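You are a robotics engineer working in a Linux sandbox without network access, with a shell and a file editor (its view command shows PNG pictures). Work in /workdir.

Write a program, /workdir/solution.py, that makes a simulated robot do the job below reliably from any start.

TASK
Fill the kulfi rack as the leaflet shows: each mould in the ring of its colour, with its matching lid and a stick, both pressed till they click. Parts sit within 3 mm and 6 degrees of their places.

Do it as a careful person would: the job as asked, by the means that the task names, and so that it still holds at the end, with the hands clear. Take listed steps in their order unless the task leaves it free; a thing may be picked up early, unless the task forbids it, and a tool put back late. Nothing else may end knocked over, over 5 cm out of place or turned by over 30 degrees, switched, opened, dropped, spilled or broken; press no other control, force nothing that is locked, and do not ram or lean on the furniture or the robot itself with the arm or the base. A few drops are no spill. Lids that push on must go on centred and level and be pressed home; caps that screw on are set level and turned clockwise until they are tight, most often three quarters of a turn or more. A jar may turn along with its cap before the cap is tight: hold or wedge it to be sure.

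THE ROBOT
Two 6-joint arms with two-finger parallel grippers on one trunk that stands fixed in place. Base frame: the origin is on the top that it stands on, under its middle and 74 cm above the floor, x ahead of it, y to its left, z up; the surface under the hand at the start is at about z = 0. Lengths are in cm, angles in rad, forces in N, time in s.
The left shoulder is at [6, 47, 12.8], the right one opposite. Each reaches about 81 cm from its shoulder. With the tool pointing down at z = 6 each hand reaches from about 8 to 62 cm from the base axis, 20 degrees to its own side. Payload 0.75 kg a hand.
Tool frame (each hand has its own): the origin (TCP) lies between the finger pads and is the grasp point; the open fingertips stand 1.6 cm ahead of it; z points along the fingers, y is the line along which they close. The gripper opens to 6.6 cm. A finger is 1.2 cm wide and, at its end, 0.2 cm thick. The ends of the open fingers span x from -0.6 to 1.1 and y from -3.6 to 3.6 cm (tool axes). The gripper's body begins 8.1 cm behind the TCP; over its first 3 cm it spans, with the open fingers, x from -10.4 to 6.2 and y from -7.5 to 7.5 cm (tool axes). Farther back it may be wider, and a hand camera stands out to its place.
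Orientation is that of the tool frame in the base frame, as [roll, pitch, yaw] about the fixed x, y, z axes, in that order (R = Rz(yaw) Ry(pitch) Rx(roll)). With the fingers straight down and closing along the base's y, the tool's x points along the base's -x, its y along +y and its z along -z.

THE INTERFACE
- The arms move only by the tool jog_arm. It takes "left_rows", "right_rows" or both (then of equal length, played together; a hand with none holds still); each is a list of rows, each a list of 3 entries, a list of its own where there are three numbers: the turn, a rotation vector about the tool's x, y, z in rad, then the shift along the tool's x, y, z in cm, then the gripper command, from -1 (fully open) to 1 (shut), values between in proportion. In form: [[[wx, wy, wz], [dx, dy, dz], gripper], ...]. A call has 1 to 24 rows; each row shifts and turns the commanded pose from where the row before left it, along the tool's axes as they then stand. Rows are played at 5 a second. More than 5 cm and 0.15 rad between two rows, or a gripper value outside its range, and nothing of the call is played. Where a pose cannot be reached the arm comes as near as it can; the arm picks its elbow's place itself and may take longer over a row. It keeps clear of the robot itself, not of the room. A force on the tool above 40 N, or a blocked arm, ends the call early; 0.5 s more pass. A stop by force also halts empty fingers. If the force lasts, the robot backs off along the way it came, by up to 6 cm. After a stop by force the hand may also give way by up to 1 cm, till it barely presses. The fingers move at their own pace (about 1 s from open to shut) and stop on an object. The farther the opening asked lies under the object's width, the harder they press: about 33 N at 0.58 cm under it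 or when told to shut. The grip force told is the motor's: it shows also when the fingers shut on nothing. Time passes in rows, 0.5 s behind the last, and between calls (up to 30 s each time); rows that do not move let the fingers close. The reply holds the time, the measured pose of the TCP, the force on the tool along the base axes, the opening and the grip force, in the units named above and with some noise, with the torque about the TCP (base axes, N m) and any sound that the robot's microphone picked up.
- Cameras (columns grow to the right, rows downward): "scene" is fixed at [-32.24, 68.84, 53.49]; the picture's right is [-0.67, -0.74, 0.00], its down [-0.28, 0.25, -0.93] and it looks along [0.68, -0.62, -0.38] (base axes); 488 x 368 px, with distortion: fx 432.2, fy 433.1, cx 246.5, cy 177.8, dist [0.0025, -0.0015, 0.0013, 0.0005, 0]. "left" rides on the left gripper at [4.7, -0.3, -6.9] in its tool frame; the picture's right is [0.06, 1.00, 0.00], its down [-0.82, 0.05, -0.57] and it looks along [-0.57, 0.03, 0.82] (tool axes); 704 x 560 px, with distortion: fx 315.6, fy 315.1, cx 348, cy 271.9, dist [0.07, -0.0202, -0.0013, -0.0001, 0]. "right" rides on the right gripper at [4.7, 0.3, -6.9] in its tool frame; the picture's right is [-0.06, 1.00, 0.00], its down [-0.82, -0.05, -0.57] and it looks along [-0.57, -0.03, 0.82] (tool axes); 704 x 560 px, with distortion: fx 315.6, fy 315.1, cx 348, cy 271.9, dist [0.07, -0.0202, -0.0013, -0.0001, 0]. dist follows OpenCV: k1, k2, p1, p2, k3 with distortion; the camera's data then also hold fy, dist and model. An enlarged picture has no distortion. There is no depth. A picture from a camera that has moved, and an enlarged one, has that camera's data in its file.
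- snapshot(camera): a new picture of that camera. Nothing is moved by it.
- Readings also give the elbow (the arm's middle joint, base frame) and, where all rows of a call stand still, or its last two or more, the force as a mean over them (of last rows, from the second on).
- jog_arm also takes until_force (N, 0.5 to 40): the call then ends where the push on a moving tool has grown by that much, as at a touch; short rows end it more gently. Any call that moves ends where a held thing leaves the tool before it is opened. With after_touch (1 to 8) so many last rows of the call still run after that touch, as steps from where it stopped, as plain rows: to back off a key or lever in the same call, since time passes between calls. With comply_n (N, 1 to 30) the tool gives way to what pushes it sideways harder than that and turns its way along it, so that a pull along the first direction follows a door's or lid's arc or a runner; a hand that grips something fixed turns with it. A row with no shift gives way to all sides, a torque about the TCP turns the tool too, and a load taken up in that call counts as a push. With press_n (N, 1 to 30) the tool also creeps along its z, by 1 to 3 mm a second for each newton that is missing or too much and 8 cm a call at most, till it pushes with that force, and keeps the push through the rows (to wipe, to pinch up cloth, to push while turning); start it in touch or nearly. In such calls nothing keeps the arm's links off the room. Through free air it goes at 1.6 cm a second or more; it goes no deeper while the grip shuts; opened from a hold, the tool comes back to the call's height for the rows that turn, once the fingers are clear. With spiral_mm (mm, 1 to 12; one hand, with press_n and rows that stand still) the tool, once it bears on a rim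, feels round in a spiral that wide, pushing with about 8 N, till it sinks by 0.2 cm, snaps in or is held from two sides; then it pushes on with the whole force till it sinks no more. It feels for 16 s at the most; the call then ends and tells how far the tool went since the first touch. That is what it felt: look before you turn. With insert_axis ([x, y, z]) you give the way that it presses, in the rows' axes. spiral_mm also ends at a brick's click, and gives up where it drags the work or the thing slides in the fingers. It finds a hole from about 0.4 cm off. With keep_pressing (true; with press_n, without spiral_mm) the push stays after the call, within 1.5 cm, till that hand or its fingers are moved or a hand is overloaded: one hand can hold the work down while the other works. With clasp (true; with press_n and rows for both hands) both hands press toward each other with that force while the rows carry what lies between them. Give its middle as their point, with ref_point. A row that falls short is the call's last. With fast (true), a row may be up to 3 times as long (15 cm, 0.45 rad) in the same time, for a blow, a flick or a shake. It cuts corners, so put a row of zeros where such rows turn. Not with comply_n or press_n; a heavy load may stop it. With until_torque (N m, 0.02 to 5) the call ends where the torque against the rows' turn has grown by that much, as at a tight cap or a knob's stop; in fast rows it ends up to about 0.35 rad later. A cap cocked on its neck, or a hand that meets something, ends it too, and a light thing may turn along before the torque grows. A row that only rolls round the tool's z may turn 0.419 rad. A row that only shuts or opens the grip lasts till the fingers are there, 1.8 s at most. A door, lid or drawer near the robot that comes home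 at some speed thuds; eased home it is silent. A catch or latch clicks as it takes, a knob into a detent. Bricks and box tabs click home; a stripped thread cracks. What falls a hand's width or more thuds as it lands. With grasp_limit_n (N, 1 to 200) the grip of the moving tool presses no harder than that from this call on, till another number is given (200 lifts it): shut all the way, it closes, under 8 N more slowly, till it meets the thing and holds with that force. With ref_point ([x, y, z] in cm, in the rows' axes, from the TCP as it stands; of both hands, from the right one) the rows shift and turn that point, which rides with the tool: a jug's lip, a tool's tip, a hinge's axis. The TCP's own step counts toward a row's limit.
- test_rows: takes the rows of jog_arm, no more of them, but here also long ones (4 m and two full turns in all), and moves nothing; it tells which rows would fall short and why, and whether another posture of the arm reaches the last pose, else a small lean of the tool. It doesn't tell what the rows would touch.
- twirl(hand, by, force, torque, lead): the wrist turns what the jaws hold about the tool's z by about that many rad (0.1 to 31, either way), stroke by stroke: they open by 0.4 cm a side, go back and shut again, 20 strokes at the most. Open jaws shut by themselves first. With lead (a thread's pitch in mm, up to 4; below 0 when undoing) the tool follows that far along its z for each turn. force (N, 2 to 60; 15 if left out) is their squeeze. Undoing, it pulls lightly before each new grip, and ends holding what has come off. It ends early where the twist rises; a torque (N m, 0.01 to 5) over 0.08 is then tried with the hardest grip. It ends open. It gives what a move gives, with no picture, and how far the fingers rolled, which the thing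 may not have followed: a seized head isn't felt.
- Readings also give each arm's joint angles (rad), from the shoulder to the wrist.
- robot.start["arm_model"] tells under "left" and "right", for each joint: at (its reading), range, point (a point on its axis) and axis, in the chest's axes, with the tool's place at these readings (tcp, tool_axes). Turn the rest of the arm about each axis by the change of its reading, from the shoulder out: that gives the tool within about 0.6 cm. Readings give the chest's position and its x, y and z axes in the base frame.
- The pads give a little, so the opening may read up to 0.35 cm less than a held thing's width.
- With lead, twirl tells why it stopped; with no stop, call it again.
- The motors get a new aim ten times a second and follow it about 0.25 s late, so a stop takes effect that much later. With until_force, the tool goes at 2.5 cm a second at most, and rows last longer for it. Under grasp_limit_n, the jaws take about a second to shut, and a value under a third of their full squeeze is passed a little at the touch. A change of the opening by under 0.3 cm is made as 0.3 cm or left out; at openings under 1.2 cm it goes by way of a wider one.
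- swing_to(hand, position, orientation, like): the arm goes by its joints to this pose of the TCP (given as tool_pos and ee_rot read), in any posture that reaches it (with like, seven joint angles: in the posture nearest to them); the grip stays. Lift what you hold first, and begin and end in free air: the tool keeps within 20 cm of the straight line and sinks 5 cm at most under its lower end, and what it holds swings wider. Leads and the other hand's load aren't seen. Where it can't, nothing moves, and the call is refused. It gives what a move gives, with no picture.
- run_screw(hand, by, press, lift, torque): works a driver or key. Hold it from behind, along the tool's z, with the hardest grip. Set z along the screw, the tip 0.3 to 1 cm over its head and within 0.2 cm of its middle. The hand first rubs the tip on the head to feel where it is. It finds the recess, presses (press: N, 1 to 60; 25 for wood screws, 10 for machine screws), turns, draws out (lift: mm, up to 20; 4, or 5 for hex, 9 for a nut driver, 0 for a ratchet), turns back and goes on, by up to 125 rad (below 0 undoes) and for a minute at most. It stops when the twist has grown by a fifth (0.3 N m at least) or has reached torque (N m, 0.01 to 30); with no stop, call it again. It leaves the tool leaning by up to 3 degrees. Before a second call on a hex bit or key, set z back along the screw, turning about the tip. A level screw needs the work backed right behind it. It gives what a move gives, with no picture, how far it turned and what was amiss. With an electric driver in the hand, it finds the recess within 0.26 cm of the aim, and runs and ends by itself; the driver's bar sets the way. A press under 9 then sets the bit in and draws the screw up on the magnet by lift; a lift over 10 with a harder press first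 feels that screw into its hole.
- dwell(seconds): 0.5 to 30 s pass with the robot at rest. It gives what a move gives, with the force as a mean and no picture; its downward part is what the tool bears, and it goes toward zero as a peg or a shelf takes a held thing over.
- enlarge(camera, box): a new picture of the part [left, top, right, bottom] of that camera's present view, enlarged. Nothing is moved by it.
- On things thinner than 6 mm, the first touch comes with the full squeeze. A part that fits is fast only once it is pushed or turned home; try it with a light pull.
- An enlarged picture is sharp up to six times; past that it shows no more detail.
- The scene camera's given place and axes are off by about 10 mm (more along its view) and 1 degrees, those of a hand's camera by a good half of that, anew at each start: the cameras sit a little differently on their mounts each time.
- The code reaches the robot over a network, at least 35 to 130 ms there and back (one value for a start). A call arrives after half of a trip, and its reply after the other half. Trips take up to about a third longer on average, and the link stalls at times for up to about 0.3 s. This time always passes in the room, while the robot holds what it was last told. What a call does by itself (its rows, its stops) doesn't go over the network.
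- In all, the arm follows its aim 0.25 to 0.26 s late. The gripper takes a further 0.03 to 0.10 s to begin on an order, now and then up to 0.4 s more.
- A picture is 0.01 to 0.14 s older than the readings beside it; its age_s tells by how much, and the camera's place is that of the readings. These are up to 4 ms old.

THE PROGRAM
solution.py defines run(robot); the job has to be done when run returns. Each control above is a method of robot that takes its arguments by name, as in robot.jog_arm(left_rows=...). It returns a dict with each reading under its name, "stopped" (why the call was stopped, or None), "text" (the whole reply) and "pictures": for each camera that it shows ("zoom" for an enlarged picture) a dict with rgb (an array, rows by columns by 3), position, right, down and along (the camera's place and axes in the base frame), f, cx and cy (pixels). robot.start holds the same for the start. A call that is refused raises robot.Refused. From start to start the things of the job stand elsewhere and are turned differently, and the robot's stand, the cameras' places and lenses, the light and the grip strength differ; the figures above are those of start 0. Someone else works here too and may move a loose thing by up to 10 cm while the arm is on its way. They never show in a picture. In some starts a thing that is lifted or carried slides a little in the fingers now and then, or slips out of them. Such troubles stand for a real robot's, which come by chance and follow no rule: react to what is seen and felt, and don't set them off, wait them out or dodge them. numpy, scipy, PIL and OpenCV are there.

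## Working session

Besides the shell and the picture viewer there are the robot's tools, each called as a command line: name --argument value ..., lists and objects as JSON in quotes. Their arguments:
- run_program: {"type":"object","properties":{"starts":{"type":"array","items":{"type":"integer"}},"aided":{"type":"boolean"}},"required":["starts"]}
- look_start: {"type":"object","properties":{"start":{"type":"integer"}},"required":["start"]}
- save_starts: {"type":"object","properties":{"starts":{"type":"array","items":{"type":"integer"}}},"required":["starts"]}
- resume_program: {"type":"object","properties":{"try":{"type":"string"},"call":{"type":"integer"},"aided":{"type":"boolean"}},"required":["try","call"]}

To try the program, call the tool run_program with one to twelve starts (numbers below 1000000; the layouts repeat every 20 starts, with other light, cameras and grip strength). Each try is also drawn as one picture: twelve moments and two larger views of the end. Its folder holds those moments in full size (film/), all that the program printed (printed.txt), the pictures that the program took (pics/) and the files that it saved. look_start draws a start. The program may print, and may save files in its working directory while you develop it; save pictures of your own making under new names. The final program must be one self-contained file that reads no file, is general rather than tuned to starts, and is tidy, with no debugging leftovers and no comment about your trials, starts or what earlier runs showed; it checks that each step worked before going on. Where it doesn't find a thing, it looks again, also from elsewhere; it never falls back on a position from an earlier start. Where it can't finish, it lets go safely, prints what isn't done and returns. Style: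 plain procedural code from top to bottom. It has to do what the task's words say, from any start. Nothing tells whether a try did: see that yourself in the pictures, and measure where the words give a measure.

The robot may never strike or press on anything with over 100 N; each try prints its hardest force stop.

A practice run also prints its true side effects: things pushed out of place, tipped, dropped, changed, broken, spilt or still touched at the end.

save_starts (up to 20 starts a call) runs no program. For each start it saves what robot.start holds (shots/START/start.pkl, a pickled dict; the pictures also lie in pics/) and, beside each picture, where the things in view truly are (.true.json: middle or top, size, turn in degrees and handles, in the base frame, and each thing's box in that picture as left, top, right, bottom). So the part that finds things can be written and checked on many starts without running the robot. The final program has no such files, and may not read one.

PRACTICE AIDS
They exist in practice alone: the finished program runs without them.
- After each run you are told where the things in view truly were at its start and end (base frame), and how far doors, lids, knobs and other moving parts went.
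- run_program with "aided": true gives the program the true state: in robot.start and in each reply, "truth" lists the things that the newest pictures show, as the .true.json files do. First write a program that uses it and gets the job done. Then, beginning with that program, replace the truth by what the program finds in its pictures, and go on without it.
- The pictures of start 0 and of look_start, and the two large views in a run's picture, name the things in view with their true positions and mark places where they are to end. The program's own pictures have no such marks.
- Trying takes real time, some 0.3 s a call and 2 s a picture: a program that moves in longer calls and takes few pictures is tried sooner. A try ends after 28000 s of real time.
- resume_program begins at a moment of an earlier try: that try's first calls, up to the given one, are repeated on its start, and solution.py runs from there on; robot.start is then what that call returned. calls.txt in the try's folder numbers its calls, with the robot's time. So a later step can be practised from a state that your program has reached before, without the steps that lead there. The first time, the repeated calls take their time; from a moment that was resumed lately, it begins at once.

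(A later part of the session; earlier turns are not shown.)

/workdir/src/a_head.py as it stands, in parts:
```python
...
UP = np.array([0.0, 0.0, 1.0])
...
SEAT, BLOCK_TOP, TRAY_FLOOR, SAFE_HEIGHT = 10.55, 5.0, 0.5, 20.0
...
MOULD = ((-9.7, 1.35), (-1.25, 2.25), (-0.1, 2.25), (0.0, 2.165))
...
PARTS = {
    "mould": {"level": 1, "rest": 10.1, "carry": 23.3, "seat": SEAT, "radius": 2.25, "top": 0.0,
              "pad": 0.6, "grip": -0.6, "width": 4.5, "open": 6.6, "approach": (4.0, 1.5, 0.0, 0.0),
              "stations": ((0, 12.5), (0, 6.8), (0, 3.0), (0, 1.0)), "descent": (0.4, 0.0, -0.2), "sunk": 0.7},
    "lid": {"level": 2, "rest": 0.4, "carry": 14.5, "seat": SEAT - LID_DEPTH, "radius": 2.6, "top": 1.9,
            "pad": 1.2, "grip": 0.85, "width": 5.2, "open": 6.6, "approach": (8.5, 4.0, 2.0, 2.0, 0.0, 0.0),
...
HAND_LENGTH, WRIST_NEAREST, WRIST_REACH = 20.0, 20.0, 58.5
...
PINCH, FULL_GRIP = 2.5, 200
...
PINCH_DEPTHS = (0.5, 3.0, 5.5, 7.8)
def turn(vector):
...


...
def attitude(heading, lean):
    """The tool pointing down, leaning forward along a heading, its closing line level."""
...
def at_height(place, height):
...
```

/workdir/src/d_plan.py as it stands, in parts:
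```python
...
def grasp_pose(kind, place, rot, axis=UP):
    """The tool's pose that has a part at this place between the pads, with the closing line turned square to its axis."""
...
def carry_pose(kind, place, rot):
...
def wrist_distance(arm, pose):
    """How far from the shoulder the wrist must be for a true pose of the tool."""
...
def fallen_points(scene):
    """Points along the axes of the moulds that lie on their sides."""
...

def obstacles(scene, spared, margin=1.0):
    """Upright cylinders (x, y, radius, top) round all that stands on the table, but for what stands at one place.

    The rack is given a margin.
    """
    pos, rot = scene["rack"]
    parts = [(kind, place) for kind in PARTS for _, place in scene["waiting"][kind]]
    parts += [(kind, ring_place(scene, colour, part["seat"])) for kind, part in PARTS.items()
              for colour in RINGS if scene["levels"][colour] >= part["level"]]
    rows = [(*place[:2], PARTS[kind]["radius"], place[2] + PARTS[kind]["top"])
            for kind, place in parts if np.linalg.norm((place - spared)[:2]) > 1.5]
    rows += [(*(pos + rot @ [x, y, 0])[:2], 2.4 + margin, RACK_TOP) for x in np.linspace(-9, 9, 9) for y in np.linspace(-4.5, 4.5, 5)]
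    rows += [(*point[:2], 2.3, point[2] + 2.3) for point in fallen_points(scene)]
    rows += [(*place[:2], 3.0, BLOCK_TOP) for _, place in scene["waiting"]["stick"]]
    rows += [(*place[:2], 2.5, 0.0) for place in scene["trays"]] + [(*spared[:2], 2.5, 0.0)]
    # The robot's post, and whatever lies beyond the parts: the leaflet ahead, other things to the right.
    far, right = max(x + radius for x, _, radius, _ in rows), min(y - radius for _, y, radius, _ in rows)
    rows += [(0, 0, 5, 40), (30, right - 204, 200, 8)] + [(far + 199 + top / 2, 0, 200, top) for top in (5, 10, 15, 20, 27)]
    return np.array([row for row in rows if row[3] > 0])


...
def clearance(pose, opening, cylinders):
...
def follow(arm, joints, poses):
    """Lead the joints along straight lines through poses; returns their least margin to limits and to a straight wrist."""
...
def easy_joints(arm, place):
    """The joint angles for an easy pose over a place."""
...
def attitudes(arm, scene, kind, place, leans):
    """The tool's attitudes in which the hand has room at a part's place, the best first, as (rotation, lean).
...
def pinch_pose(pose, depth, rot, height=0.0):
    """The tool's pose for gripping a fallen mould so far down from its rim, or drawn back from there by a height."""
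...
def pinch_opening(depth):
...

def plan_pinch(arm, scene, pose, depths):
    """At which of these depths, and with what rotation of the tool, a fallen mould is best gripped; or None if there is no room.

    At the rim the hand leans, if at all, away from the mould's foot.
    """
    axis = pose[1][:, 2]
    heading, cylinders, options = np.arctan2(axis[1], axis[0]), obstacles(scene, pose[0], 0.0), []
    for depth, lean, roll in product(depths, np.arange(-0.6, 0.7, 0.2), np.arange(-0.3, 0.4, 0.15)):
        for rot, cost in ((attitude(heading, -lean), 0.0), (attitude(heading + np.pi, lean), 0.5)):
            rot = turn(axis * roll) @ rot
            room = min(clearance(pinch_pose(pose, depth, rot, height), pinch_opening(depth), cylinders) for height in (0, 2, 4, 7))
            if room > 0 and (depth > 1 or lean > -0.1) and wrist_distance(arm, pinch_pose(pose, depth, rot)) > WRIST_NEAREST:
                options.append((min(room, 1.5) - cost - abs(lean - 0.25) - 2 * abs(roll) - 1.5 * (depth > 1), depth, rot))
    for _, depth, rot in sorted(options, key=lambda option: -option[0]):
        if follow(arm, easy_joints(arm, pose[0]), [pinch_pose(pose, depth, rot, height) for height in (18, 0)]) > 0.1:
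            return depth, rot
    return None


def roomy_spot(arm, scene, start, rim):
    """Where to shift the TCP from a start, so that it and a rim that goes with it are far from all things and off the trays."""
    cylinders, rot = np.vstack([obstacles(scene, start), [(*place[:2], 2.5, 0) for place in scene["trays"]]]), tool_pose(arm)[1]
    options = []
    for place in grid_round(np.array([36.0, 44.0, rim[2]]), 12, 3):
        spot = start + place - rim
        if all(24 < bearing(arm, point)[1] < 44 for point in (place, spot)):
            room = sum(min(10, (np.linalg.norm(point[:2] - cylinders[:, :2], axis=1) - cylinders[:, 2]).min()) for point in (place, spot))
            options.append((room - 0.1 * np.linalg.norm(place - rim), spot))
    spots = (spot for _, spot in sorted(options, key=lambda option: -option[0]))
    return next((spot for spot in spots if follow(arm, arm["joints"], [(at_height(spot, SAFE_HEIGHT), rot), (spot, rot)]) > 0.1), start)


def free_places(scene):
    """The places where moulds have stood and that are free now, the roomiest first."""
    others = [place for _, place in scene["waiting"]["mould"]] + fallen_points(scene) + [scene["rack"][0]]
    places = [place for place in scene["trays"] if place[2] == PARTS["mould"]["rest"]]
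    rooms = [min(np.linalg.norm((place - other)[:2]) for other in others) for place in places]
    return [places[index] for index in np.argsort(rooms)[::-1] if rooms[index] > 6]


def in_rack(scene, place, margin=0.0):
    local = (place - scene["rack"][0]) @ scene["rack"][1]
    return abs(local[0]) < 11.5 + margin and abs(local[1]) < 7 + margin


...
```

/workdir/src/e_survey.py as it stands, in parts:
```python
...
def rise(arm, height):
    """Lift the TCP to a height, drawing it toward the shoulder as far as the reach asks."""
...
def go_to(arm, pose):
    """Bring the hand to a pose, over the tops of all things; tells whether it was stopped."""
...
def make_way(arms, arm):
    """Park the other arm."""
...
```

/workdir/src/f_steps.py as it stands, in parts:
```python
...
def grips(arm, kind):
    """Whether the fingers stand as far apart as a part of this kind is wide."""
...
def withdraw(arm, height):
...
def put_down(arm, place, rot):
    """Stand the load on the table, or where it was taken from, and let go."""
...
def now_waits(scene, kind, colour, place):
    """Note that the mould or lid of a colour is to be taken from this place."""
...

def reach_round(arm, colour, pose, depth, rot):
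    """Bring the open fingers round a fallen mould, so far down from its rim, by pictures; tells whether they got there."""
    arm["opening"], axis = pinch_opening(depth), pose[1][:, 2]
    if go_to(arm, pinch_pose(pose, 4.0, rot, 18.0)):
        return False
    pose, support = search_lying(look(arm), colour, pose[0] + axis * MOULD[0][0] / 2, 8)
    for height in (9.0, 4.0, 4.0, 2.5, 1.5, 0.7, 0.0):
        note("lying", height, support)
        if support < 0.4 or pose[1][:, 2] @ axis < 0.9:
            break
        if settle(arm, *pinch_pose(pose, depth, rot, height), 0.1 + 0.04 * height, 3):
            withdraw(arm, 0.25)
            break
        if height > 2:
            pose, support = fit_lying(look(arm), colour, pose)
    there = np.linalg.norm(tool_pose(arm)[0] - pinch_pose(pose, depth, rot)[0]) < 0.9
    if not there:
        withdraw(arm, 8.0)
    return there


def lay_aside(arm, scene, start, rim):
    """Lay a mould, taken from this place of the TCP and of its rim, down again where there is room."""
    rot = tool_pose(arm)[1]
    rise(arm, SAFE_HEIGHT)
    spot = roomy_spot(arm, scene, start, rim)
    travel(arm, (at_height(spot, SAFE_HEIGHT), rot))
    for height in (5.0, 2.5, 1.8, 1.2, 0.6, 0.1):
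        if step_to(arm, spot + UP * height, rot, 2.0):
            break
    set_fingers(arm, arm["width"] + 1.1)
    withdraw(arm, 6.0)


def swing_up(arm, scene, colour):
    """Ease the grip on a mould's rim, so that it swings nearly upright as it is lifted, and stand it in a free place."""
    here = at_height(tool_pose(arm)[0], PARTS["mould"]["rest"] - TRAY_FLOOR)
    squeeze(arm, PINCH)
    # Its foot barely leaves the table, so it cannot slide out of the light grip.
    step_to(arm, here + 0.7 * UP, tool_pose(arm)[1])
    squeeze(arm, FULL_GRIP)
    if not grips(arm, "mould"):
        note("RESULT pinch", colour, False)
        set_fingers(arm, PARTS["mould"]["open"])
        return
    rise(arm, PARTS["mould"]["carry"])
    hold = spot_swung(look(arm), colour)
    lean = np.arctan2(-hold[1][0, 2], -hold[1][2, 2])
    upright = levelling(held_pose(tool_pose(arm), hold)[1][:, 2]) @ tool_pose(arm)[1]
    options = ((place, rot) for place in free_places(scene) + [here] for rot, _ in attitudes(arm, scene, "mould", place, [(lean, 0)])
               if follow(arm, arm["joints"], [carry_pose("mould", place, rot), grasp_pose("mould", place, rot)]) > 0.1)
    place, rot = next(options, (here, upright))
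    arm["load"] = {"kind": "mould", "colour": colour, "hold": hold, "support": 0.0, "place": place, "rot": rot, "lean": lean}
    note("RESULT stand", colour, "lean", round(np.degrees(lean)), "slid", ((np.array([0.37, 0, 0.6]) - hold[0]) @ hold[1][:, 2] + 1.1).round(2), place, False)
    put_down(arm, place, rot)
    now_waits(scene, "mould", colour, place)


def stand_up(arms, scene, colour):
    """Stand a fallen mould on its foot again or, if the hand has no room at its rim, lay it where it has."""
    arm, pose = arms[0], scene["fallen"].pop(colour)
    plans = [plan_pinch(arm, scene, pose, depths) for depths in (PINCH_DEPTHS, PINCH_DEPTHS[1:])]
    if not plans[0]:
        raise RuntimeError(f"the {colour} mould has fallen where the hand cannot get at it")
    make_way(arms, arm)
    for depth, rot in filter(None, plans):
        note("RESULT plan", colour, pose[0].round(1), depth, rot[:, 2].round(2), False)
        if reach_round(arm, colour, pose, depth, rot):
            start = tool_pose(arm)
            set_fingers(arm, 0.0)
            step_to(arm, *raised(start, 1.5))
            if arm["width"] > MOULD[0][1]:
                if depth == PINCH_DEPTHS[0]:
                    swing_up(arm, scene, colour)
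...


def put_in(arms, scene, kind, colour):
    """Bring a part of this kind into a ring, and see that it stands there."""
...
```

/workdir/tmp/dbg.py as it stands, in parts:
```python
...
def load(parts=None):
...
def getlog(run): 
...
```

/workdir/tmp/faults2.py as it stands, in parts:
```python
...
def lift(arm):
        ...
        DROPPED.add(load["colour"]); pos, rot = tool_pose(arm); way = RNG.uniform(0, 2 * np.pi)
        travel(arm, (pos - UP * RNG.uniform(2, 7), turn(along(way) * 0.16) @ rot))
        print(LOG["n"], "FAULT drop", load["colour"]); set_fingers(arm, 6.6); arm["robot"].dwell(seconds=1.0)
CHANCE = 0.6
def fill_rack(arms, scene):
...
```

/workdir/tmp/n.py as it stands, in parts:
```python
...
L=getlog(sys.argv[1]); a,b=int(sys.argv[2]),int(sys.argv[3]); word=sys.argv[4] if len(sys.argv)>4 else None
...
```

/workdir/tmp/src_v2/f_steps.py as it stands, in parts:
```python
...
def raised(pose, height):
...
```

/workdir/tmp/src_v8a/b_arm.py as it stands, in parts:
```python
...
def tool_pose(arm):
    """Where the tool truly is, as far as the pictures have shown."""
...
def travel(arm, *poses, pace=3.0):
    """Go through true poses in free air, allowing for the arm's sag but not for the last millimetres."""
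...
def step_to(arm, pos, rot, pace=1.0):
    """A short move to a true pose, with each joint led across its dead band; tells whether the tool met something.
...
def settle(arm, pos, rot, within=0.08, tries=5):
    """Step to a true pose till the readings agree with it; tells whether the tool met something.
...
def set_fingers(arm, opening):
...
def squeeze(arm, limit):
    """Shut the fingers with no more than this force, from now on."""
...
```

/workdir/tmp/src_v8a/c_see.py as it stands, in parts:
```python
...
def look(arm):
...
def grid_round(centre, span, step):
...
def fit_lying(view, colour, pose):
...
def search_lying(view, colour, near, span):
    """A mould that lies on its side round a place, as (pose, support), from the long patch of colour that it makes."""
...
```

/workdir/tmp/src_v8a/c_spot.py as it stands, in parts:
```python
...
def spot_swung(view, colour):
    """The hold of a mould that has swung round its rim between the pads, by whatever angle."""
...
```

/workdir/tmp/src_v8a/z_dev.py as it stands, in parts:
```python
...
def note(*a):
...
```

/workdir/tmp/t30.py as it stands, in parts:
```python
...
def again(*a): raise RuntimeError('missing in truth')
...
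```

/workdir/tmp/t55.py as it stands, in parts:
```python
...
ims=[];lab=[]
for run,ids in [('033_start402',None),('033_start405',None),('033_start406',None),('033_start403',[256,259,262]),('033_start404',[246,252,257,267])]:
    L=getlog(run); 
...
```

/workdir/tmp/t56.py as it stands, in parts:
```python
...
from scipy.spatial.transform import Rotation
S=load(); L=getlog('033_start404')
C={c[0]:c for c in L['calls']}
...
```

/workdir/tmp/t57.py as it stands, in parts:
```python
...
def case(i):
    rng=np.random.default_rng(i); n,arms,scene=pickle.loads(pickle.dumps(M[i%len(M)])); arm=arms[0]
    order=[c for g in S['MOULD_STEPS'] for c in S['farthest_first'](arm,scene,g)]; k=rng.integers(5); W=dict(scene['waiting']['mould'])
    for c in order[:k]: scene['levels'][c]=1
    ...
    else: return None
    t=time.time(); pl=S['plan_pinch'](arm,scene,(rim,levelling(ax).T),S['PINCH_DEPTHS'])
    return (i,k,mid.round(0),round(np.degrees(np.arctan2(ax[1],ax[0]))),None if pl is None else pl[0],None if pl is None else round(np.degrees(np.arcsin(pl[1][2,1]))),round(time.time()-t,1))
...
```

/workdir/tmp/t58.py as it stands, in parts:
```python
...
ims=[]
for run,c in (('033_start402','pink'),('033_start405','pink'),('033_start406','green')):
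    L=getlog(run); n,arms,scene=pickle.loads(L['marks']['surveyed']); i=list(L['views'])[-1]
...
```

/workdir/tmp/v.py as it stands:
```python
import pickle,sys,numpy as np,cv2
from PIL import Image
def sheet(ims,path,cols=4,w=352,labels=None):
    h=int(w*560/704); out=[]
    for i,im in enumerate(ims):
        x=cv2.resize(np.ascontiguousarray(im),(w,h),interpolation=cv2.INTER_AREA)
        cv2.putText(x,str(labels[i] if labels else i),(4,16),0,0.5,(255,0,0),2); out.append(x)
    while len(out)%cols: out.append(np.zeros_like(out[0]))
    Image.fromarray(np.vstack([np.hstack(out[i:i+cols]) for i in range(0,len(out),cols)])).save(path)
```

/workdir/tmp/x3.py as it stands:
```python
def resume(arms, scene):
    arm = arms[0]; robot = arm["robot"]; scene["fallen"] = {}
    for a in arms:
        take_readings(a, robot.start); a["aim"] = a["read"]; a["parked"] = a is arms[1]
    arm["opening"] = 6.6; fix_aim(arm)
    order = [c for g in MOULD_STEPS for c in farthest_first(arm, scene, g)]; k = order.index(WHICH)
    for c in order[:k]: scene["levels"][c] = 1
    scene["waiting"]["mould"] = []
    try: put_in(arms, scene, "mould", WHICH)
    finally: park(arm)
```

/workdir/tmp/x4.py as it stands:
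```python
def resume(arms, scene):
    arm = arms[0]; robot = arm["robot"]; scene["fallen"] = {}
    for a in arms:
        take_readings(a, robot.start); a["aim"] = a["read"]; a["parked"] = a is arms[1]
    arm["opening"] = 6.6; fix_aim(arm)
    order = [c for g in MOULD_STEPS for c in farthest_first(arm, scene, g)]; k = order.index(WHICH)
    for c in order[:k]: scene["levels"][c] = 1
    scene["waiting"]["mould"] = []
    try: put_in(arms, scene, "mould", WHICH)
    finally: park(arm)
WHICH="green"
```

```bash
cd /workdir && python3 - <<'E'
p='src/d_plan.py'; s=open(p).read()
old=s[s.index('def plan_pinch'):s.index('def roomy_spot')]
new='''def pinch_plans(arm, scene, pose):
    """The ways to grip a fallen mould, one at most for each depth and the best first, as {depth: the tool's rotation}.

    At the rim the hand leans, if at all, away from the mould's foot.
    """
    axis, options, plans = pose[1][:, 2], [], {}
    heading, cylinders = np.arctan2(axis[1], axis[0]), np.vstack([obstacles(scene, pose[0], 0.0), [*arm["points"][1][:2], 7.5, 25]])
    for depth, lean, roll in product(PINCH_DEPTHS, np.arange(-0.6, 0.7, 0.2), np.arange(-0.3, 0.4, 0.15)):
        for rot, cost in ((attitude(heading, -lean), 0.0), (attitude(heading + np.pi, lean), 0.5)):
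            rot = turn(axis * roll) @ rot
            room = min(clearance(pinch_pose(pose, depth, rot, height), pinch_opening(depth), cylinders) for height in (0, 2, 4, 7))
            if room > 0 and (depth > 1 or lean > -0.1) and wrist_distance(arm, pinch_pose(pose, depth, rot)) > WRIST_NEAREST:
                options.append((min(room, 1.5) - cost - abs(lean - 0.25) - 2 * abs(roll) - 1.5 * (depth > 1), depth, rot))
    for _, depth, rot in sorted(options, key=lambda option: -option[0]):
        way = [pinch_pose(pose, depth, rot, height) for height in (18, 0)]
        if depth not in plans and follow(arm, easy_joints(arm, pose[0]), way) > 0.1:
            plans[depth] = rot
    return plans


'''
s=s.replace(old,new); open(p,'w').write(s)
p='src/f_steps.py'; s=open(p).read()
s=s.replace('''    plans = [plan_pinch(arm, scene, pose, depths) for depths in (PINCH_DEPTHS, PINCH_DEPTHS[1:])]
    if not plans[0]:''','''    plans = pinch_plans(arm, scene, pose)
    if not plans:''').replace("for depth, rot in filter(None, plans):","for depth, rot in plans.items():")
old=s[s.index('def reach_round'):s.index('def lay_aside')]
new='''def reach_round(arm, colour, pose, depth, rot):
    """Bring the open fingers round a fallen mould, so far down from its rim, by pictures; tells whether they got there."""
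    arm["opening"], axis = pinch_opening(depth), pose[1][:, 2]
    if go_to(arm, pinch_pose(pose, 4.0, rot, 18.0)):
        return False
    pose, support = search_lying(look(arm), colour, pose[0] + axis * MOULD[0][0] / 2, 8)
    for height in (9.0, 4.0, 4.0, 2.5, 1.5, 0.7, 0.0):
        note("lying", height, support)
        if support < 0.4 or pose[1][:, 2] @ axis < 0.9:
            break
        aim = pinch_pose(pose, depth, rot, height)
        if settle(arm, *aim, 0.1 + 0.04 * height, 3) or np.linalg.norm(tool_pose(arm)[0] - aim[0]) > 1.5:
            withdraw(arm, 0.25)
            break
        if height > 2:
            pose, support = fit_lying(look(arm), colour, pose)
    there = np.linalg.norm(tool_pose(arm)[0] - pinch_pose(pose, depth, rot)[0]) < 0.9
    if not there:
        withdraw(arm, 6.0)
    return there


'''
s=s.replace(old,new); open(p,'w').write(s)
E
(cat tmp/x3.py; echo 'WHICH="pink"') > tmp/x4.py; python3 tmp/build.py dev 041_start413 surveyed tmp/x4.py
```

```text
resume at call 18
```

resume_program --try "041_start413" --call 124 --aided true

```text
start 413: the program ran to its end; ended at 1176 s after 879 calls; force stops 0; side effects: none; picture: runs/042_start413/film.png
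truly, at the start (base frame, cm): kulfi rack middle [28.5, 9.1, 2.8], turned -30.0 degrees; pink kulfi mould middle [23.5, 32.1, 5.3], turned -99.0 degrees; yellow kulfi mould middle [38.0, 40.4, 5.3], turned -99.0 degrees; green kulfi mould middle [40.3, 29.4, 5.3], turned -99.0 degrees; orange kulfi mould middle [31.9, 30.7, 5.3], turned -99.0 degrees; blue kulfi mould middle [29.1, 41.8, 5.3], turned -99.0 degrees; pink mould lid middle [38.3, -15.5, 1.2], turned -87.0 degrees; kulfi stick middle [24.6, -23.2, 4.9], turned -87.0 degrees; yellow mould lid middle [24.6, -9.9, 1.2], turned -87.0 degrees; kulfi stick middle [29.4, -22.9, 4.9], turned -87.0 degrees; green mould lid middle [29.3, -16.0, 1.2], turned -87.0 degrees; kulfi stick middle [34.2, -22.7, 4.9], turned -87.0 degrees; orange mould lid middle [42.2, -8.9, 1.2], turned -87.0 degrees; kulfi stick middle [39.0, -22.4, 4.9], turned -87.0 degrees; blue mould lid middle [33.4, -9.4, 1.2], turned -87.0 degrees; kulfi stick middle [43.8, -22.1, 4.9], turned -87.0 degrees
truly, at the end (base frame, cm): kulfi rack middle [28.5, 9.1, 2.8], turned -30.0 degrees; pink kulfi mould middle [9.1, 34.5, 1.8], turned -92.0 degrees; yellow kulfi mould middle [30.2, 11.9, 5.8], turned -140.0 degrees; green kulfi mould middle [36.8, 8.1, 5.8], turned -125.0 degrees; orange kulfi mould middle [31.9, 30.7, 5.3], turned -99.0 degrees; blue kulfi mould middle [29.1, 41.8, 5.3], turned -99.0 degrees; pink mould lid middle [38.3, -15.5, 1.2], turned -87.0 degrees; kulfi stick middle [24.6, -23.2, 4.9], turned -87.0 degrees; yellow mould lid middle [24.6, -9.9, 1.2], turned -87.0 degrees; kulfi stick middle [29.4, -22.9, 4.9], turned -87.0 degrees; green mould lid middle [29.3, -16.0, 1.2], turned -87.0 degrees; kulfi stick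 middle [34.2, -22.7, 4.9], turned -87.0 degrees; kulfi stick middle [39.0, -22.4, 4.9], turned -87.0 degrees; blue mould lid middle [33.4, -9.4, 1.2], turned -87.0 degrees; teal t-shirt middle [36.1, -45.2, 3.2], its own corners (two of the hem, then the upper outer ends) [[36.5, -53.1, 0.1], [35.7, -45.9, 0.1], [45.9, -40.3, 0.1], [28.4, -50.7, 0.1]], the middle of its top edge [38.3, -36.8, 0.5], 20% lying open; steel mould tray middle [32.8, 36.1, 0.7], turned -99.0 degrees

385 RESULT plan pink [ 4.  33.2  2. ] 5.5 [ 0.43  0.44 -0.79] False
396 RESULT plan pink [ 4.  33.2  2. ] 7.8 [-0.62  0.01 -0.79] False
430 RESULT plan pink [ 3.9 33.1  2. ] 0.5 [ 0.52  0.22 -0.83] False
439 RESULT plan pink [ 3.9 33.1  2. ] 3.0 [ 0.43  0.44 -0.79] False
451 RESULT plan pink [ 3.9 33.1  2. ] 5.5 [ 0.43  0.44 -0.79] False
462 RESULT plan pink [ 3.9 33.1  2. ] 7.8 [-0.62  0.01 -0.79] False
495 RESULT plan pink [ 4.  33.1  2. ] 0.5 [ 0.52  0.22 -0.83] False
504 RESULT plan pink [ 4.  33.1  2. ] 3.0 [ 0.43  0.44 -0.79] False
516 RESULT plan pink [ 4.  33.1  2. ] 5.5 [ 0.43  0.44 -0.79] False
527 RESULT plan pink [ 4.  33.1  2. ] 7.8 [-0.62  0.01 -0.79] False
558 RESULT plan pink [ 4.  33.1  2.2] 0.5 [ 0.52  0.22 -0.83] False
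567 RESULT plan pink [ 4.  33.1  2.2] 3.0 [ 0.43  0.43 -0.79] False
579 RESULT plan pink [ 4.  33.1  2.2] 5.5 [ 0.43  0.43 -0.79] False
590 RESULT plan pink [ 4.  33.1  2.2] 7.8 [-0.62  0.02 -0.79] False
624 RESULT plan pink [ 4.  33.1  2.1] 0.5 [ 0.26  0.4  -0.88] False
641 RESULT plan pink [ 4.  33.1  2.1] 3.0 [ 0.43  0.44 -0.79] False
652 RESULT plan pink [ 4.  33.1  2.1] 5.5 [ 0.43  0.44 -0.79] False
663 RESULT plan pink [ 4.  33.1  2.1] 7.8 [-0.62  0.01 -0.79] False
698 RESULT plan pink [ 3.9 33.1  2.2] 0.5 [ 0.52  0.22 -0.83] False
707 RESULT plan pink [ 3.9 33.1  2.2] 3.0 [ 0.43  0.44 -0.79] False
719 RESULT plan pink [ 3.9 33.1  2.2] 5.5 [ 0.43  0.44 -0.79] False
730 RESULT plan pink [ 3.9 33.1  2.2] 7.8 [-0.62  0.01 -0.79] False
764 RESULT plan pink [ 4.  33.1  2.1] 0.5 [ 0.52  0.22 -0.83] False
773 RESULT plan pink [ 4.  33.1  2.1] 3.0 [ 0.43  0.44 -0.79] False
785 RESULT plan pink [ 4.  33.1  2.1] 5.5 [ 0.43  0.44 -0.79] False
796 RESULT plan pink [ 4.  33.1  2.1] 7.8 [-0.62  0.01 -0.79] False
830 RESULT plan pink [ 4.  33.2  2.3] 0.5 [ 0.52  0.22 -0.83] False
839 RESULT plan pink [ 4.  33.2  2.3] 3.0 [ 0.43  0.43 -0.79] False
851 RESULT plan pink [ 4.  33.2  2.3] 5.5 [ 0.43  0.43 -0.79] False
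862 RESULT plan pink [ 4.  33.2  2.3] 7.8 [-0.62  0.02 -0.79] False
Traceback (most recent call last):
  File "solution.py", line 1656, in run
    resume(arms, scene)
    ~~~~~~^^^^^^^^^^^^^
  File "solution.py", line 1688, in resume
    try: put_in(arms, scene, "mould", WHICH)
         ~~~~~~^^^^^^^^^^^^^^^^^^^^^^^^^^^^^
  File "solution.py", line 1512, in put_in
    raise RuntimeError(f"the {kind} for the {colour} ring could not be set in")
RuntimeError: the mould for the pink ring could not be set in

cpu 84 calls 897
```

```bash
cd /workdir && python3 tmp/n.py 042_start413 31 82 | grep -v "^[0-9]* dwell" | cut -c1-170 | head -52; python3 - <<'E'
import sys; sys.path.insert(0,'/workdir/tmp')
from dbg import *
from scipy.spatial.transform import Rotation
S=load(); L=getlog('042_start413'); seen=set()
for n,name,k,r,w in L['calls']:
    if n<82 or 620<n<642:
        for key in r:
            if 'reach' in key and tuple(np.round(r['left_tool_pos'])) not in seen:
                seen.add(tuple(np.round(r['left_tool_pos']))); R=Rotation.from_euler('xyz',r['left_ee_rot']).as_matrix(); P=S['hand_points'](r['left_gripper_width'])@R.T+r['left_tool_pos']; d=np.linalg.norm(P[:,:2]-[6,47],axis=1)
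                print(n,r[key][:70],r['left_tool_pos'],r['left_joint angles'],d.min().round(1),P[d.argmin()])
ids=[i for i in L['views'] if i<82]; sheet([np.array(Image.open(L['files'][i]).convert('RGB')) for i in ids[3:11]],'/workdir/tmp/a.png',cols=4,w=400,labels=ids[3:11])
E
```

```text
31 snap ['look_from', 'survey'] mould_[28.67 41.75 10.11][ 1. -0.]:0.94 mould_[ 3.95 33.13  2.  ][-53. -22.]:0.97
32 l 6 [-0.92 31.12 17.03] [ 3.  4. -3.] 5.59   ['travel', 'go_to']
33 snap ['reach_round', 'stand_up'] mould_[ 6.12 35.17  2.45][-52. -24.]:0.51
34 l 9 [ 2.3  33.72 10.58] [-3. -4.  1.] 5.59   ['step_to', 'settle']
35 snap ['reach_round', 'stand_up'] mould_[ 5.34 34.64  2.49][-52. -25.]:0.85
36 l 5 [ 2.31 33.75 10.5 ] [-4. -4.  2.] 5.59   ['step_to', 'settle']
37 l 5 [ 2.31 33.75 10.5 ] [-3. -4.  1.] 5.59   ['step_to', 'settle']
38 l 5 [ 2.31 33.75 10.5 ] [-3. -3.  1.] 5.59   ['step_to', 'settle']
39 l 1 [ 2.31 33.75 10.71] [ 1.  0. -3.] 5.59   ['step_to', 'withdraw']
40 l 5 [-0.81 32.19 16.65] [ 2.  4. -3.] 5.59   ['step_to', 'withdraw'] RESULT plan pink [ 4.  33.1  2. ] 3.0 [ 0.43  0.44 -0.79] False
41 l 2 [-0.81 32.37 19.4 ] [-1.  0. -4.] 5.08   ['travel', 'rise']
42 swing_to
43 l 24 [ 0.07 27.04 15.75] [ 1.  5. -4.] 5.08   ['travel', 'go_to']
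44 l 9 [-0.02 26.88 16.01] [ 2.  6. -2.] 5.08   ['travel', 'go_to']
45 snap ['reach_round', 'stand_up'] mould_[ 5.25 34.62  2.86][-52. -24.]:0.90
46 l 10 [ 4.22 31.95  9.94] [-3. -6.  0.] 5.08   ['step_to', 'settle']
47 snap ['reach_round', 'stand_up'] mould_[ 4.93 34.26  2.45][-51. -25.]:0.86
48 l 6 [ 4.73 32.53  8.59] [-2. -2.  1.] 5.08   ['step_to', 'settle']
49 l 4 [ 4.73 32.54  8.59] [-1. -2.  3.] 5.08   ['step_to', 'settle']
50 l 4 [ 4.73 32.54  8.59] [-1. -2.  2.] 5.08   ['step_to', 'settle']
51 l 1 [ 4.67 32.48  8.81] [ 2.  4. -2.] 5.08   ['step_to', 'withdraw']
52 l 5 [ 2.29 29.55 14.53] [ 2.  5. -3.] 5.08   ['step_to', 'withdraw'] RESULT plan pink [ 4.  33.1  2. ] 5.5 [ 0.43  0.44 -0.79] False
53 l 2 [ 2.39 29.63 19.07] [-1. -0. -4.] 4.6   ['travel', 'rise']
54 swing_to
55 l 2 [ 0.25 27.02 16.06] [ 2.  5. -2.] 4.6   ['travel', 'go_to']
56 snap ['reach_round', 'stand_up'] mould_[ 5.25 34.62  2.78][-52. -24.]:0.93
57 l 11 [ 6.1  32.92  9.89] [-3. -5.  0.] 4.6   ['step_to', 'settle']
58 snap ['reach_round', 'stand_up'] mould_[ 4.89 34.22  2.23][-51. -25.]:0.89
59 l 6 [ 6.31 33.17  9.39] [-2. -4.  0.] 4.6   ['step_to', 'settle']
60 l 5 [ 6.38 33.24  9.26] [-1. -5. -0.] 4.6   ['step_to', 'settle']
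61 l 5 [ 6.39 33.23  9.26] [-0. -2.  0.] 4.6   ['step_to', 'settle']
62 l 1 [ 6.3  33.17  9.61] [ 1.  1. -4.] 4.6   ['step_to', 'withdraw']
63 l 5 [ 3.78 30.31 15.66] [ 2.  5. -1.] 4.6   ['step_to', 'withdraw'] RESULT plan pink [ 4.  33.1  2. ] 7.8 [-0.62  0.01 -0.79] False
64 l 2 [ 3.61 30.31 19.48] [-0.  1. -5.] 4.09   ['travel', 'rise']
65 swing_to
66 l 10 [19.05 34.73 16.31] [-4.  1. -2.] 4.09   ['travel', 'go_to']
67 snap ['reach_round', 'stand_up'] mould_[ 4.99 31.62  2.8 ][-52. -24.]:0.94
68 l 7 [18.38 34.84  9.86] [ 2. -1.  2.] 4.09   ['step_to', 'settle']
69 snap ['reach_round', 'stand_up'] mould_[ 5.05 31.48  2.77][-52. -25.]:0.80
70 l 6 [15.18 34.79  5.81] [ 2. -0.  3.] 4.09   ['step_to', 'settle']
71 snap ['reach_round', 'stand_up'] mould_[ 4.5  31.28  2.72][-50. -26.]:0.73
72 l 1 [14.41 34.86  5.21] [ 5. -2. -2.] 4.09   ['step_to', 'settle']
73 snap ['reach_round', 'stand_up'] mould_[ 5.02 31.43  2.81][-51. -25.]:0.71
74 l 1 [14.19 34.96  4.78] [ 5. -1. -1.] 4.09   ['step_to', 'settle']
75 snap ['reach_round', 'stand_up'] mould_[ 4.64 31.31  2.78][-51. -26.]:0.65
76 l 2 [14.18 34.96  4.77] [ 5. -2. -2.] 4.09   ['step_to', 'settle']
77 l 2 [14.18 34.96  4.77] [ 5. -1. -1.] 4.09   ['step_to', 'settle']
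78 l 2 [14.18 34.96  4.77] [ 5. -2. -1.] 4.09   ['step_to', 'settle']
79 l 1 [14.24 34.96  5.  ] [-1. -0. -4.] 4.09   ['step_to', 'withdraw']
80 l 5 [17.97 34.98 11.02] [-1. -0. -5.] 4.09   ['step_to', 'withdraw']
81 l 3 [17.94 35.03 19.36] [-1.  0. -2.] 4.09   ['travel', 'rise']
82 swing_to
36 row 1 (row 1: the arm would meet the robot's body; short by 0.8 cm and [2.31, 33.75, 10.5] [2.168, -0.311, 0.0, 2.424, -0.222, 1.518, 2.726] 9.0 [ 5.47 38.06 22.81]
48 row 3 (row 3: the arm would meet the robot's body; short by 0.8 cm and [4.73, 32.53, 8.59] [1.89, -0.154, 0.0, 2.382, -0.168, 1.499, -0.806] 10.5 [ 4.07 36.68 20.53]
59 row 1 (row 1: the arm would meet the robot's body; short by 0.3 cm and [6.31, 33.17, 9.39] [1.836, -0.204, 0.0, 2.403, -0.197, 1.525, -0.86] 9.7 [ 5.68 37.28 21.35]
76 row 1 (row 1: the arm would meet the robot's body; short by 0.8 cm and [14.18, 34.96, 4.77] [0.463, -0.037, 0.0, 2.494, 0.375, 1.339, -2.288] 10.7 [14.15 40.02 15.12]
629 row 6 (row 6: the arm would meet the robot's body; short by 0.8 cm and [3.92, 32.32, 7.18] [1.796, -0.211, 0.0, 2.435, -0.065, 1.367, -0.89] 9.6 [ 4.82 37.52 18.69]
```

```bash
cd /workdir && sed -i 's/\[\*arm\["points"\]\[1\]\[:2\], 7.5, 25\]/[*arm["points"][1][:2], 11, 25]/' src/d_plan.py && cat > tmp/t59.py <<'E'
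import sys; sys.path.insert(0,'/workdir/tmp')
from dbg import *
S=load()
for run,c,i in (('041_start413','pink',136),('041_start407','pink',128),('033_start402','pink',167),('033_start404','orange',246),('033_start403','blue',259)):
    L=getlog(run); n,arms,scene=pickle.loads(L['marks']['surveyed']); arm=arms[0]
    f=max([f for f in L['fits'] if f['id']==i and f['by']=='fit_lying'],key=lambda f:f['support'])
    order=[c for g in S['MOULD_STEPS'] for c in S['farthest_first'](arm,scene,g)]; k=order.index(c); W=dict(scene['waiting']['mould'])
    for d in order[:k]: scene['levels'][d]=1
    scene['waiting']['mould']=[(d,W[d]) for d in order[k+1:]]
    t=time.time(); pl=S['pinch_plans'](arm,scene,f['pose']); print(run,[(d,r[:,2]) for d,r in pl.items()],round(time.time()-t,1))
E
python3 tmp/t59.py; sed -i "s/pl=S\['plan_pinch'\](arm,scene,(rim,levelling(ax).T),S\['PINCH_DEPTHS'\])/pl=next(iter(S['pinch_plans'](arm,scene,(rim,levelling(ax).T)).items()),None)/" tmp/t57.py; python3 tmp/t57.py 200
```

```text
041_start413 [] 0.7
041_start407 [(0.5, array([ 0.19,  0.06, -0.98])), (3.0, array([ 0.19,  0.06, -0.98])), (5.5, array([ 0.19,  0.06, -0.98])), (7.8, array([ 0.19,  0.06, -0.98]))] 0.7
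033_start402 [(7.8, array([ 0.19, -0.3 , -0.94]))] 0.7
033_start404 [(0.5, array([ 0.33,  0.12, -0.94])), (7.8, array([ 0.25,  0.  , -0.97])), (5.5, array([ 0.09,  0.12, -0.99])), (3.0, array([ 0.01,  0.35, -0.94]))] 0.7
033_start403 [(0.5, array([-0.07, -0.24, -0.97])), (3.0, array([-0.07, -0.24, -0.97])), (5.5, array([-0.07, -0.24, -0.97])), (7.8, array([-0.07, -0.24, -0.97]))] 0.7
200 Counter({0.5: 142, 7.8: 42, 5.5: 11, 3.0: 3, None: 2}) Counter({0: 153, 9: 26, 17: 19}) 3.6
(21, np.int64(1), array([32., 31.,  2.]), -122, None, None, 3.0)
(103, np.int64(2), array([24., 41.,  2.]), 118, None, None, 2.9)
```

```bash
cd /workdir && python3 - <<'E'
p='src/f_steps.py'; s=open(p).read()
old=s[s.index('def lay_aside'):s.index('def put_in(')]
new='''def lay_aside(arm, scene, start, rim):
    """Lay a fallen mould, taken with the TCP and its rim at these places, down again where there is room."""
    rise(arm, SAFE_HEIGHT)
    spot, rot = roomy_spot(arm, scene, start, rim), tool_pose(arm)[1]
    travel(arm, (at_height(spot, SAFE_HEIGHT), rot))
    for height in np.arange(9.1, 0, -0.75):
        if step_to(arm, spot + UP * height, rot, 2.0):
            break
    set_fingers(arm, arm["width"] + 1.1)
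    withdraw(arm, 6.0)


def swing_up(arm, scene, colour):
    """Ease the grip on a mould's rim, so that it swings nearly upright as it is lifted, and stand it in a free place.

    Its foot barely leaves the table till the grip is firm again. Tells whether it was put down.
    """
    here = at_height(tool_pose(arm)[0], PARTS["mould"]["rest"] - TRAY_FLOOR)
    squeeze(arm, PINCH)
    step_to(arm, *raised(tool_pose(arm), 6.0))
    squeeze(arm, FULL_GRIP)
    if not grips(arm, "mould"):
        note("RESULT pinch", colour, False)
        return False
    rise(arm, PARTS["mould"]["carry"])
    hold = spot_swung(look(arm), colour)
    lean = np.arctan2(-hold[1][0, 2], -hold[1][2, 2])
    for place in free_places(scene, here):
        for rot, _ in attitudes(arm, scene, "mould", place, [(lean, 0)]):
            if abs(lean) < 1 and follow(arm, arm["joints"], [carry_pose("mould", place, rot), grasp_pose("mould", place, rot)]) > 0.1:
                arm["load"] = {"kind": "mould", "colour": colour, "hold": hold, "support": 0.0, "place": place, "rot": rot, "lean": lean}
                note("RESULT stand", colour, "lean", round(np.degrees(lean)), "slid", ((np.array([0.37, 0, 0.6]) - hold[0]) @ hold[1][:, 2] + 1.1).round(2), place, False)
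                put_down(arm, place, rot)
                now_waits(scene, "mould", colour, place)
                return True
    return False


def stand_up(arms, scene, colour):
    """Stand a fallen mould on its foot again or, if the hand has no room at its rim, lay it where it has."""
    arm, pose = arms[0], scene["fallen"].pop(colour)
    plans = pinch_plans(arm, scene, pose)
    if not plans:
        raise RuntimeError(f"the {colour} mould has fallen where the hand cannot get at it")
    make_way(arms, arm)
    for depth, rot in plans.items():
        note("RESULT plan", colour, pose[0].round(1), depth, rot[:, 2].round(2), False)
        if reach_round(arm, colour, pose, depth, rot):
            start = tool_pose(arm)
            set_fingers(arm, 0.0)
            step_to(arm, *raised(start, 1.5))
            stood = depth == PINCH_DEPTHS[0] and grips(arm, "mould") and swing_up(arm, scene, colour)
            if not stood and arm["width"] > MOULD[0][1]:
                lay_aside(arm, scene, start[0], pose[0])
            return


'''
s=s.replace(old,new); open(p,'w').write(s)
p='src/d_plan.py'; s=open(p).read()
s=s.replace("grid_round(np.array([36.0, 44.0, rim[2]]), 12, 3)","grid_round(np.array([36.0, 44.0, PARTS[\"mould\"][\"radius\"]]), 12, 3)")
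old=s[s.index('def free_places'):s.index('def in_rack')]
new='''def free_places(scene, here):
    """Of the places where moulds have stood and one more, those that are free, the roomiest first and that one last."""
    others = [place for _, place in scene["waiting"]["mould"]] + fallen_points(scene) + [scene["rack"][0]]
    places = [place for place in scene["trays"] if place[2] == PARTS["mould"]["rest"]] + [here]
    rooms = [min(np.linalg.norm((place - other)[:2]) for other in others) for place in places]
    return [places[index] for index in [*np.argsort(rooms[:-1])[::-1], -1] if rooms[index] > 6 and not in_rack(scene, places[index], 2)]


'''
s=s.replace(old,new).replace("def obstacles(scene, spared, margin=1.0):","def obstacles(scene, spared, margin=0.8):"); open(p,'w').write(s)
E
cat > tmp/t60.py <<'E'
import sys; sys.path.insert(0,'/workdir/tmp')
from dbg import *
from multiprocessing import Pool
def ld(d):
    g={'note':lambda *a:None}
    for f in sorted(glob.glob(f'/workdir/{d}/[a-y]_*.py')): exec(compile(open(f).read(),f,'exec'),g)
    return g
A,B=ld('tmp/src_v7'),ld('src')
def seq(S,m):
    n,arms,scene=pickle.loads(m); scene['fallen']={}; out=[]
    steps=[('mould',c) for g in S['MOULD_STEPS'] for c in S['farthest_first'](arms[0],scene,g)]+[(k,c) for k in('lid','stick') for c in S['farthest_first'](arms[1],scene,list(S['RINGS']))]
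    for kind,c in steps:
        places=[p for o,p in scene['waiting'][kind] if o==('any' if kind=='stick' else c)]
        mv=S['choose_move'](arms,scene,kind,places,S['ring_place'](scene,c),S['MOST_LEAN'])
        out.append((kind,c,mv and (mv[0]['side'],round(np.degrees(np.arctan2(mv[2][0][1,1],mv[2][0][0,1]))),round(np.degrees(mv[2][2])))))
        S['record'](scene,kind,c,mv[1] if mv else places[0])
    return out
def one(d):
    try: m=pickle.load(open(d+'/log.pkl','rb'))['marks']['surveyed']
    except Exception: return None
    n,arms,scene=pickle.loads(m)
    if len(scene['waiting']['lid'])<5 or 'clicked' not in scene: return None
    a,b=seq(A,m),seq(B,m)
    return os.path.basename(d),[(x,y[2]) for x,y in zip(a,b) if x!=y]
if __name__=='__main__':
    best={}
    for d in sorted(glob.glob('/workdir/runs/0[12]*')):
        if os.path.exists(d+'/log.pkl') and int(d.split('start')[1])>=100: best[int(d.split('start')[1])%20]=d
    for r in Pool(2).map(one,list(best.values())): print(r)
E
time python3 tmp/t60.py | cut -c1-330
```

```text
('023_start202', [])
('023_start203', [])
('023_start204', [])
('028_start305', [])
('023_start206', [])
('023_start207', [(('lid', 'orange', ('right', 86, 29)), ('right', 106, 26)), (('lid', 'yellow', ('left', 40, 15)), ('left', -10, 15))])
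('023_start210', [])
('025_start212', [(('lid', 'orange', ('right', 86, 29)), ('right', 116, 26))])
('025_start213', [])
('025_start215', [])
('025_start216', [])
('020_start119', [])
('023_start208', [])
('023_start201', [(('lid', 'pink', ('right', 63, 31)), ('right', 53, 31))])
('025_start214', [])
('026_start217', [])
('026_start211', [(('lid', 'blue', ('right', 122, 31)), ('right', 112, 31))])
('023_start200', [])
('023_start209', [])
('026_start218', [(('lid', 'pink', ('right', -8, 24)), ('right', 2, 27))])
real	0m27.492s
user	0m49.142s
sys	0m0.314s
```

```bash
cd /workdir && sed -i 's/RNG.uniform(2, 7), turn(along(way) \* 0.16)/RNG.uniform(6, 10), turn(along(way) * 0.3)/; s/^CHANCE = 0.6/CHANCE = 0.5/' tmp/faults2.py && python3 tmp/build.py dev; cat tmp/faults2.py >> solution.py
```

```text
(no output)
```

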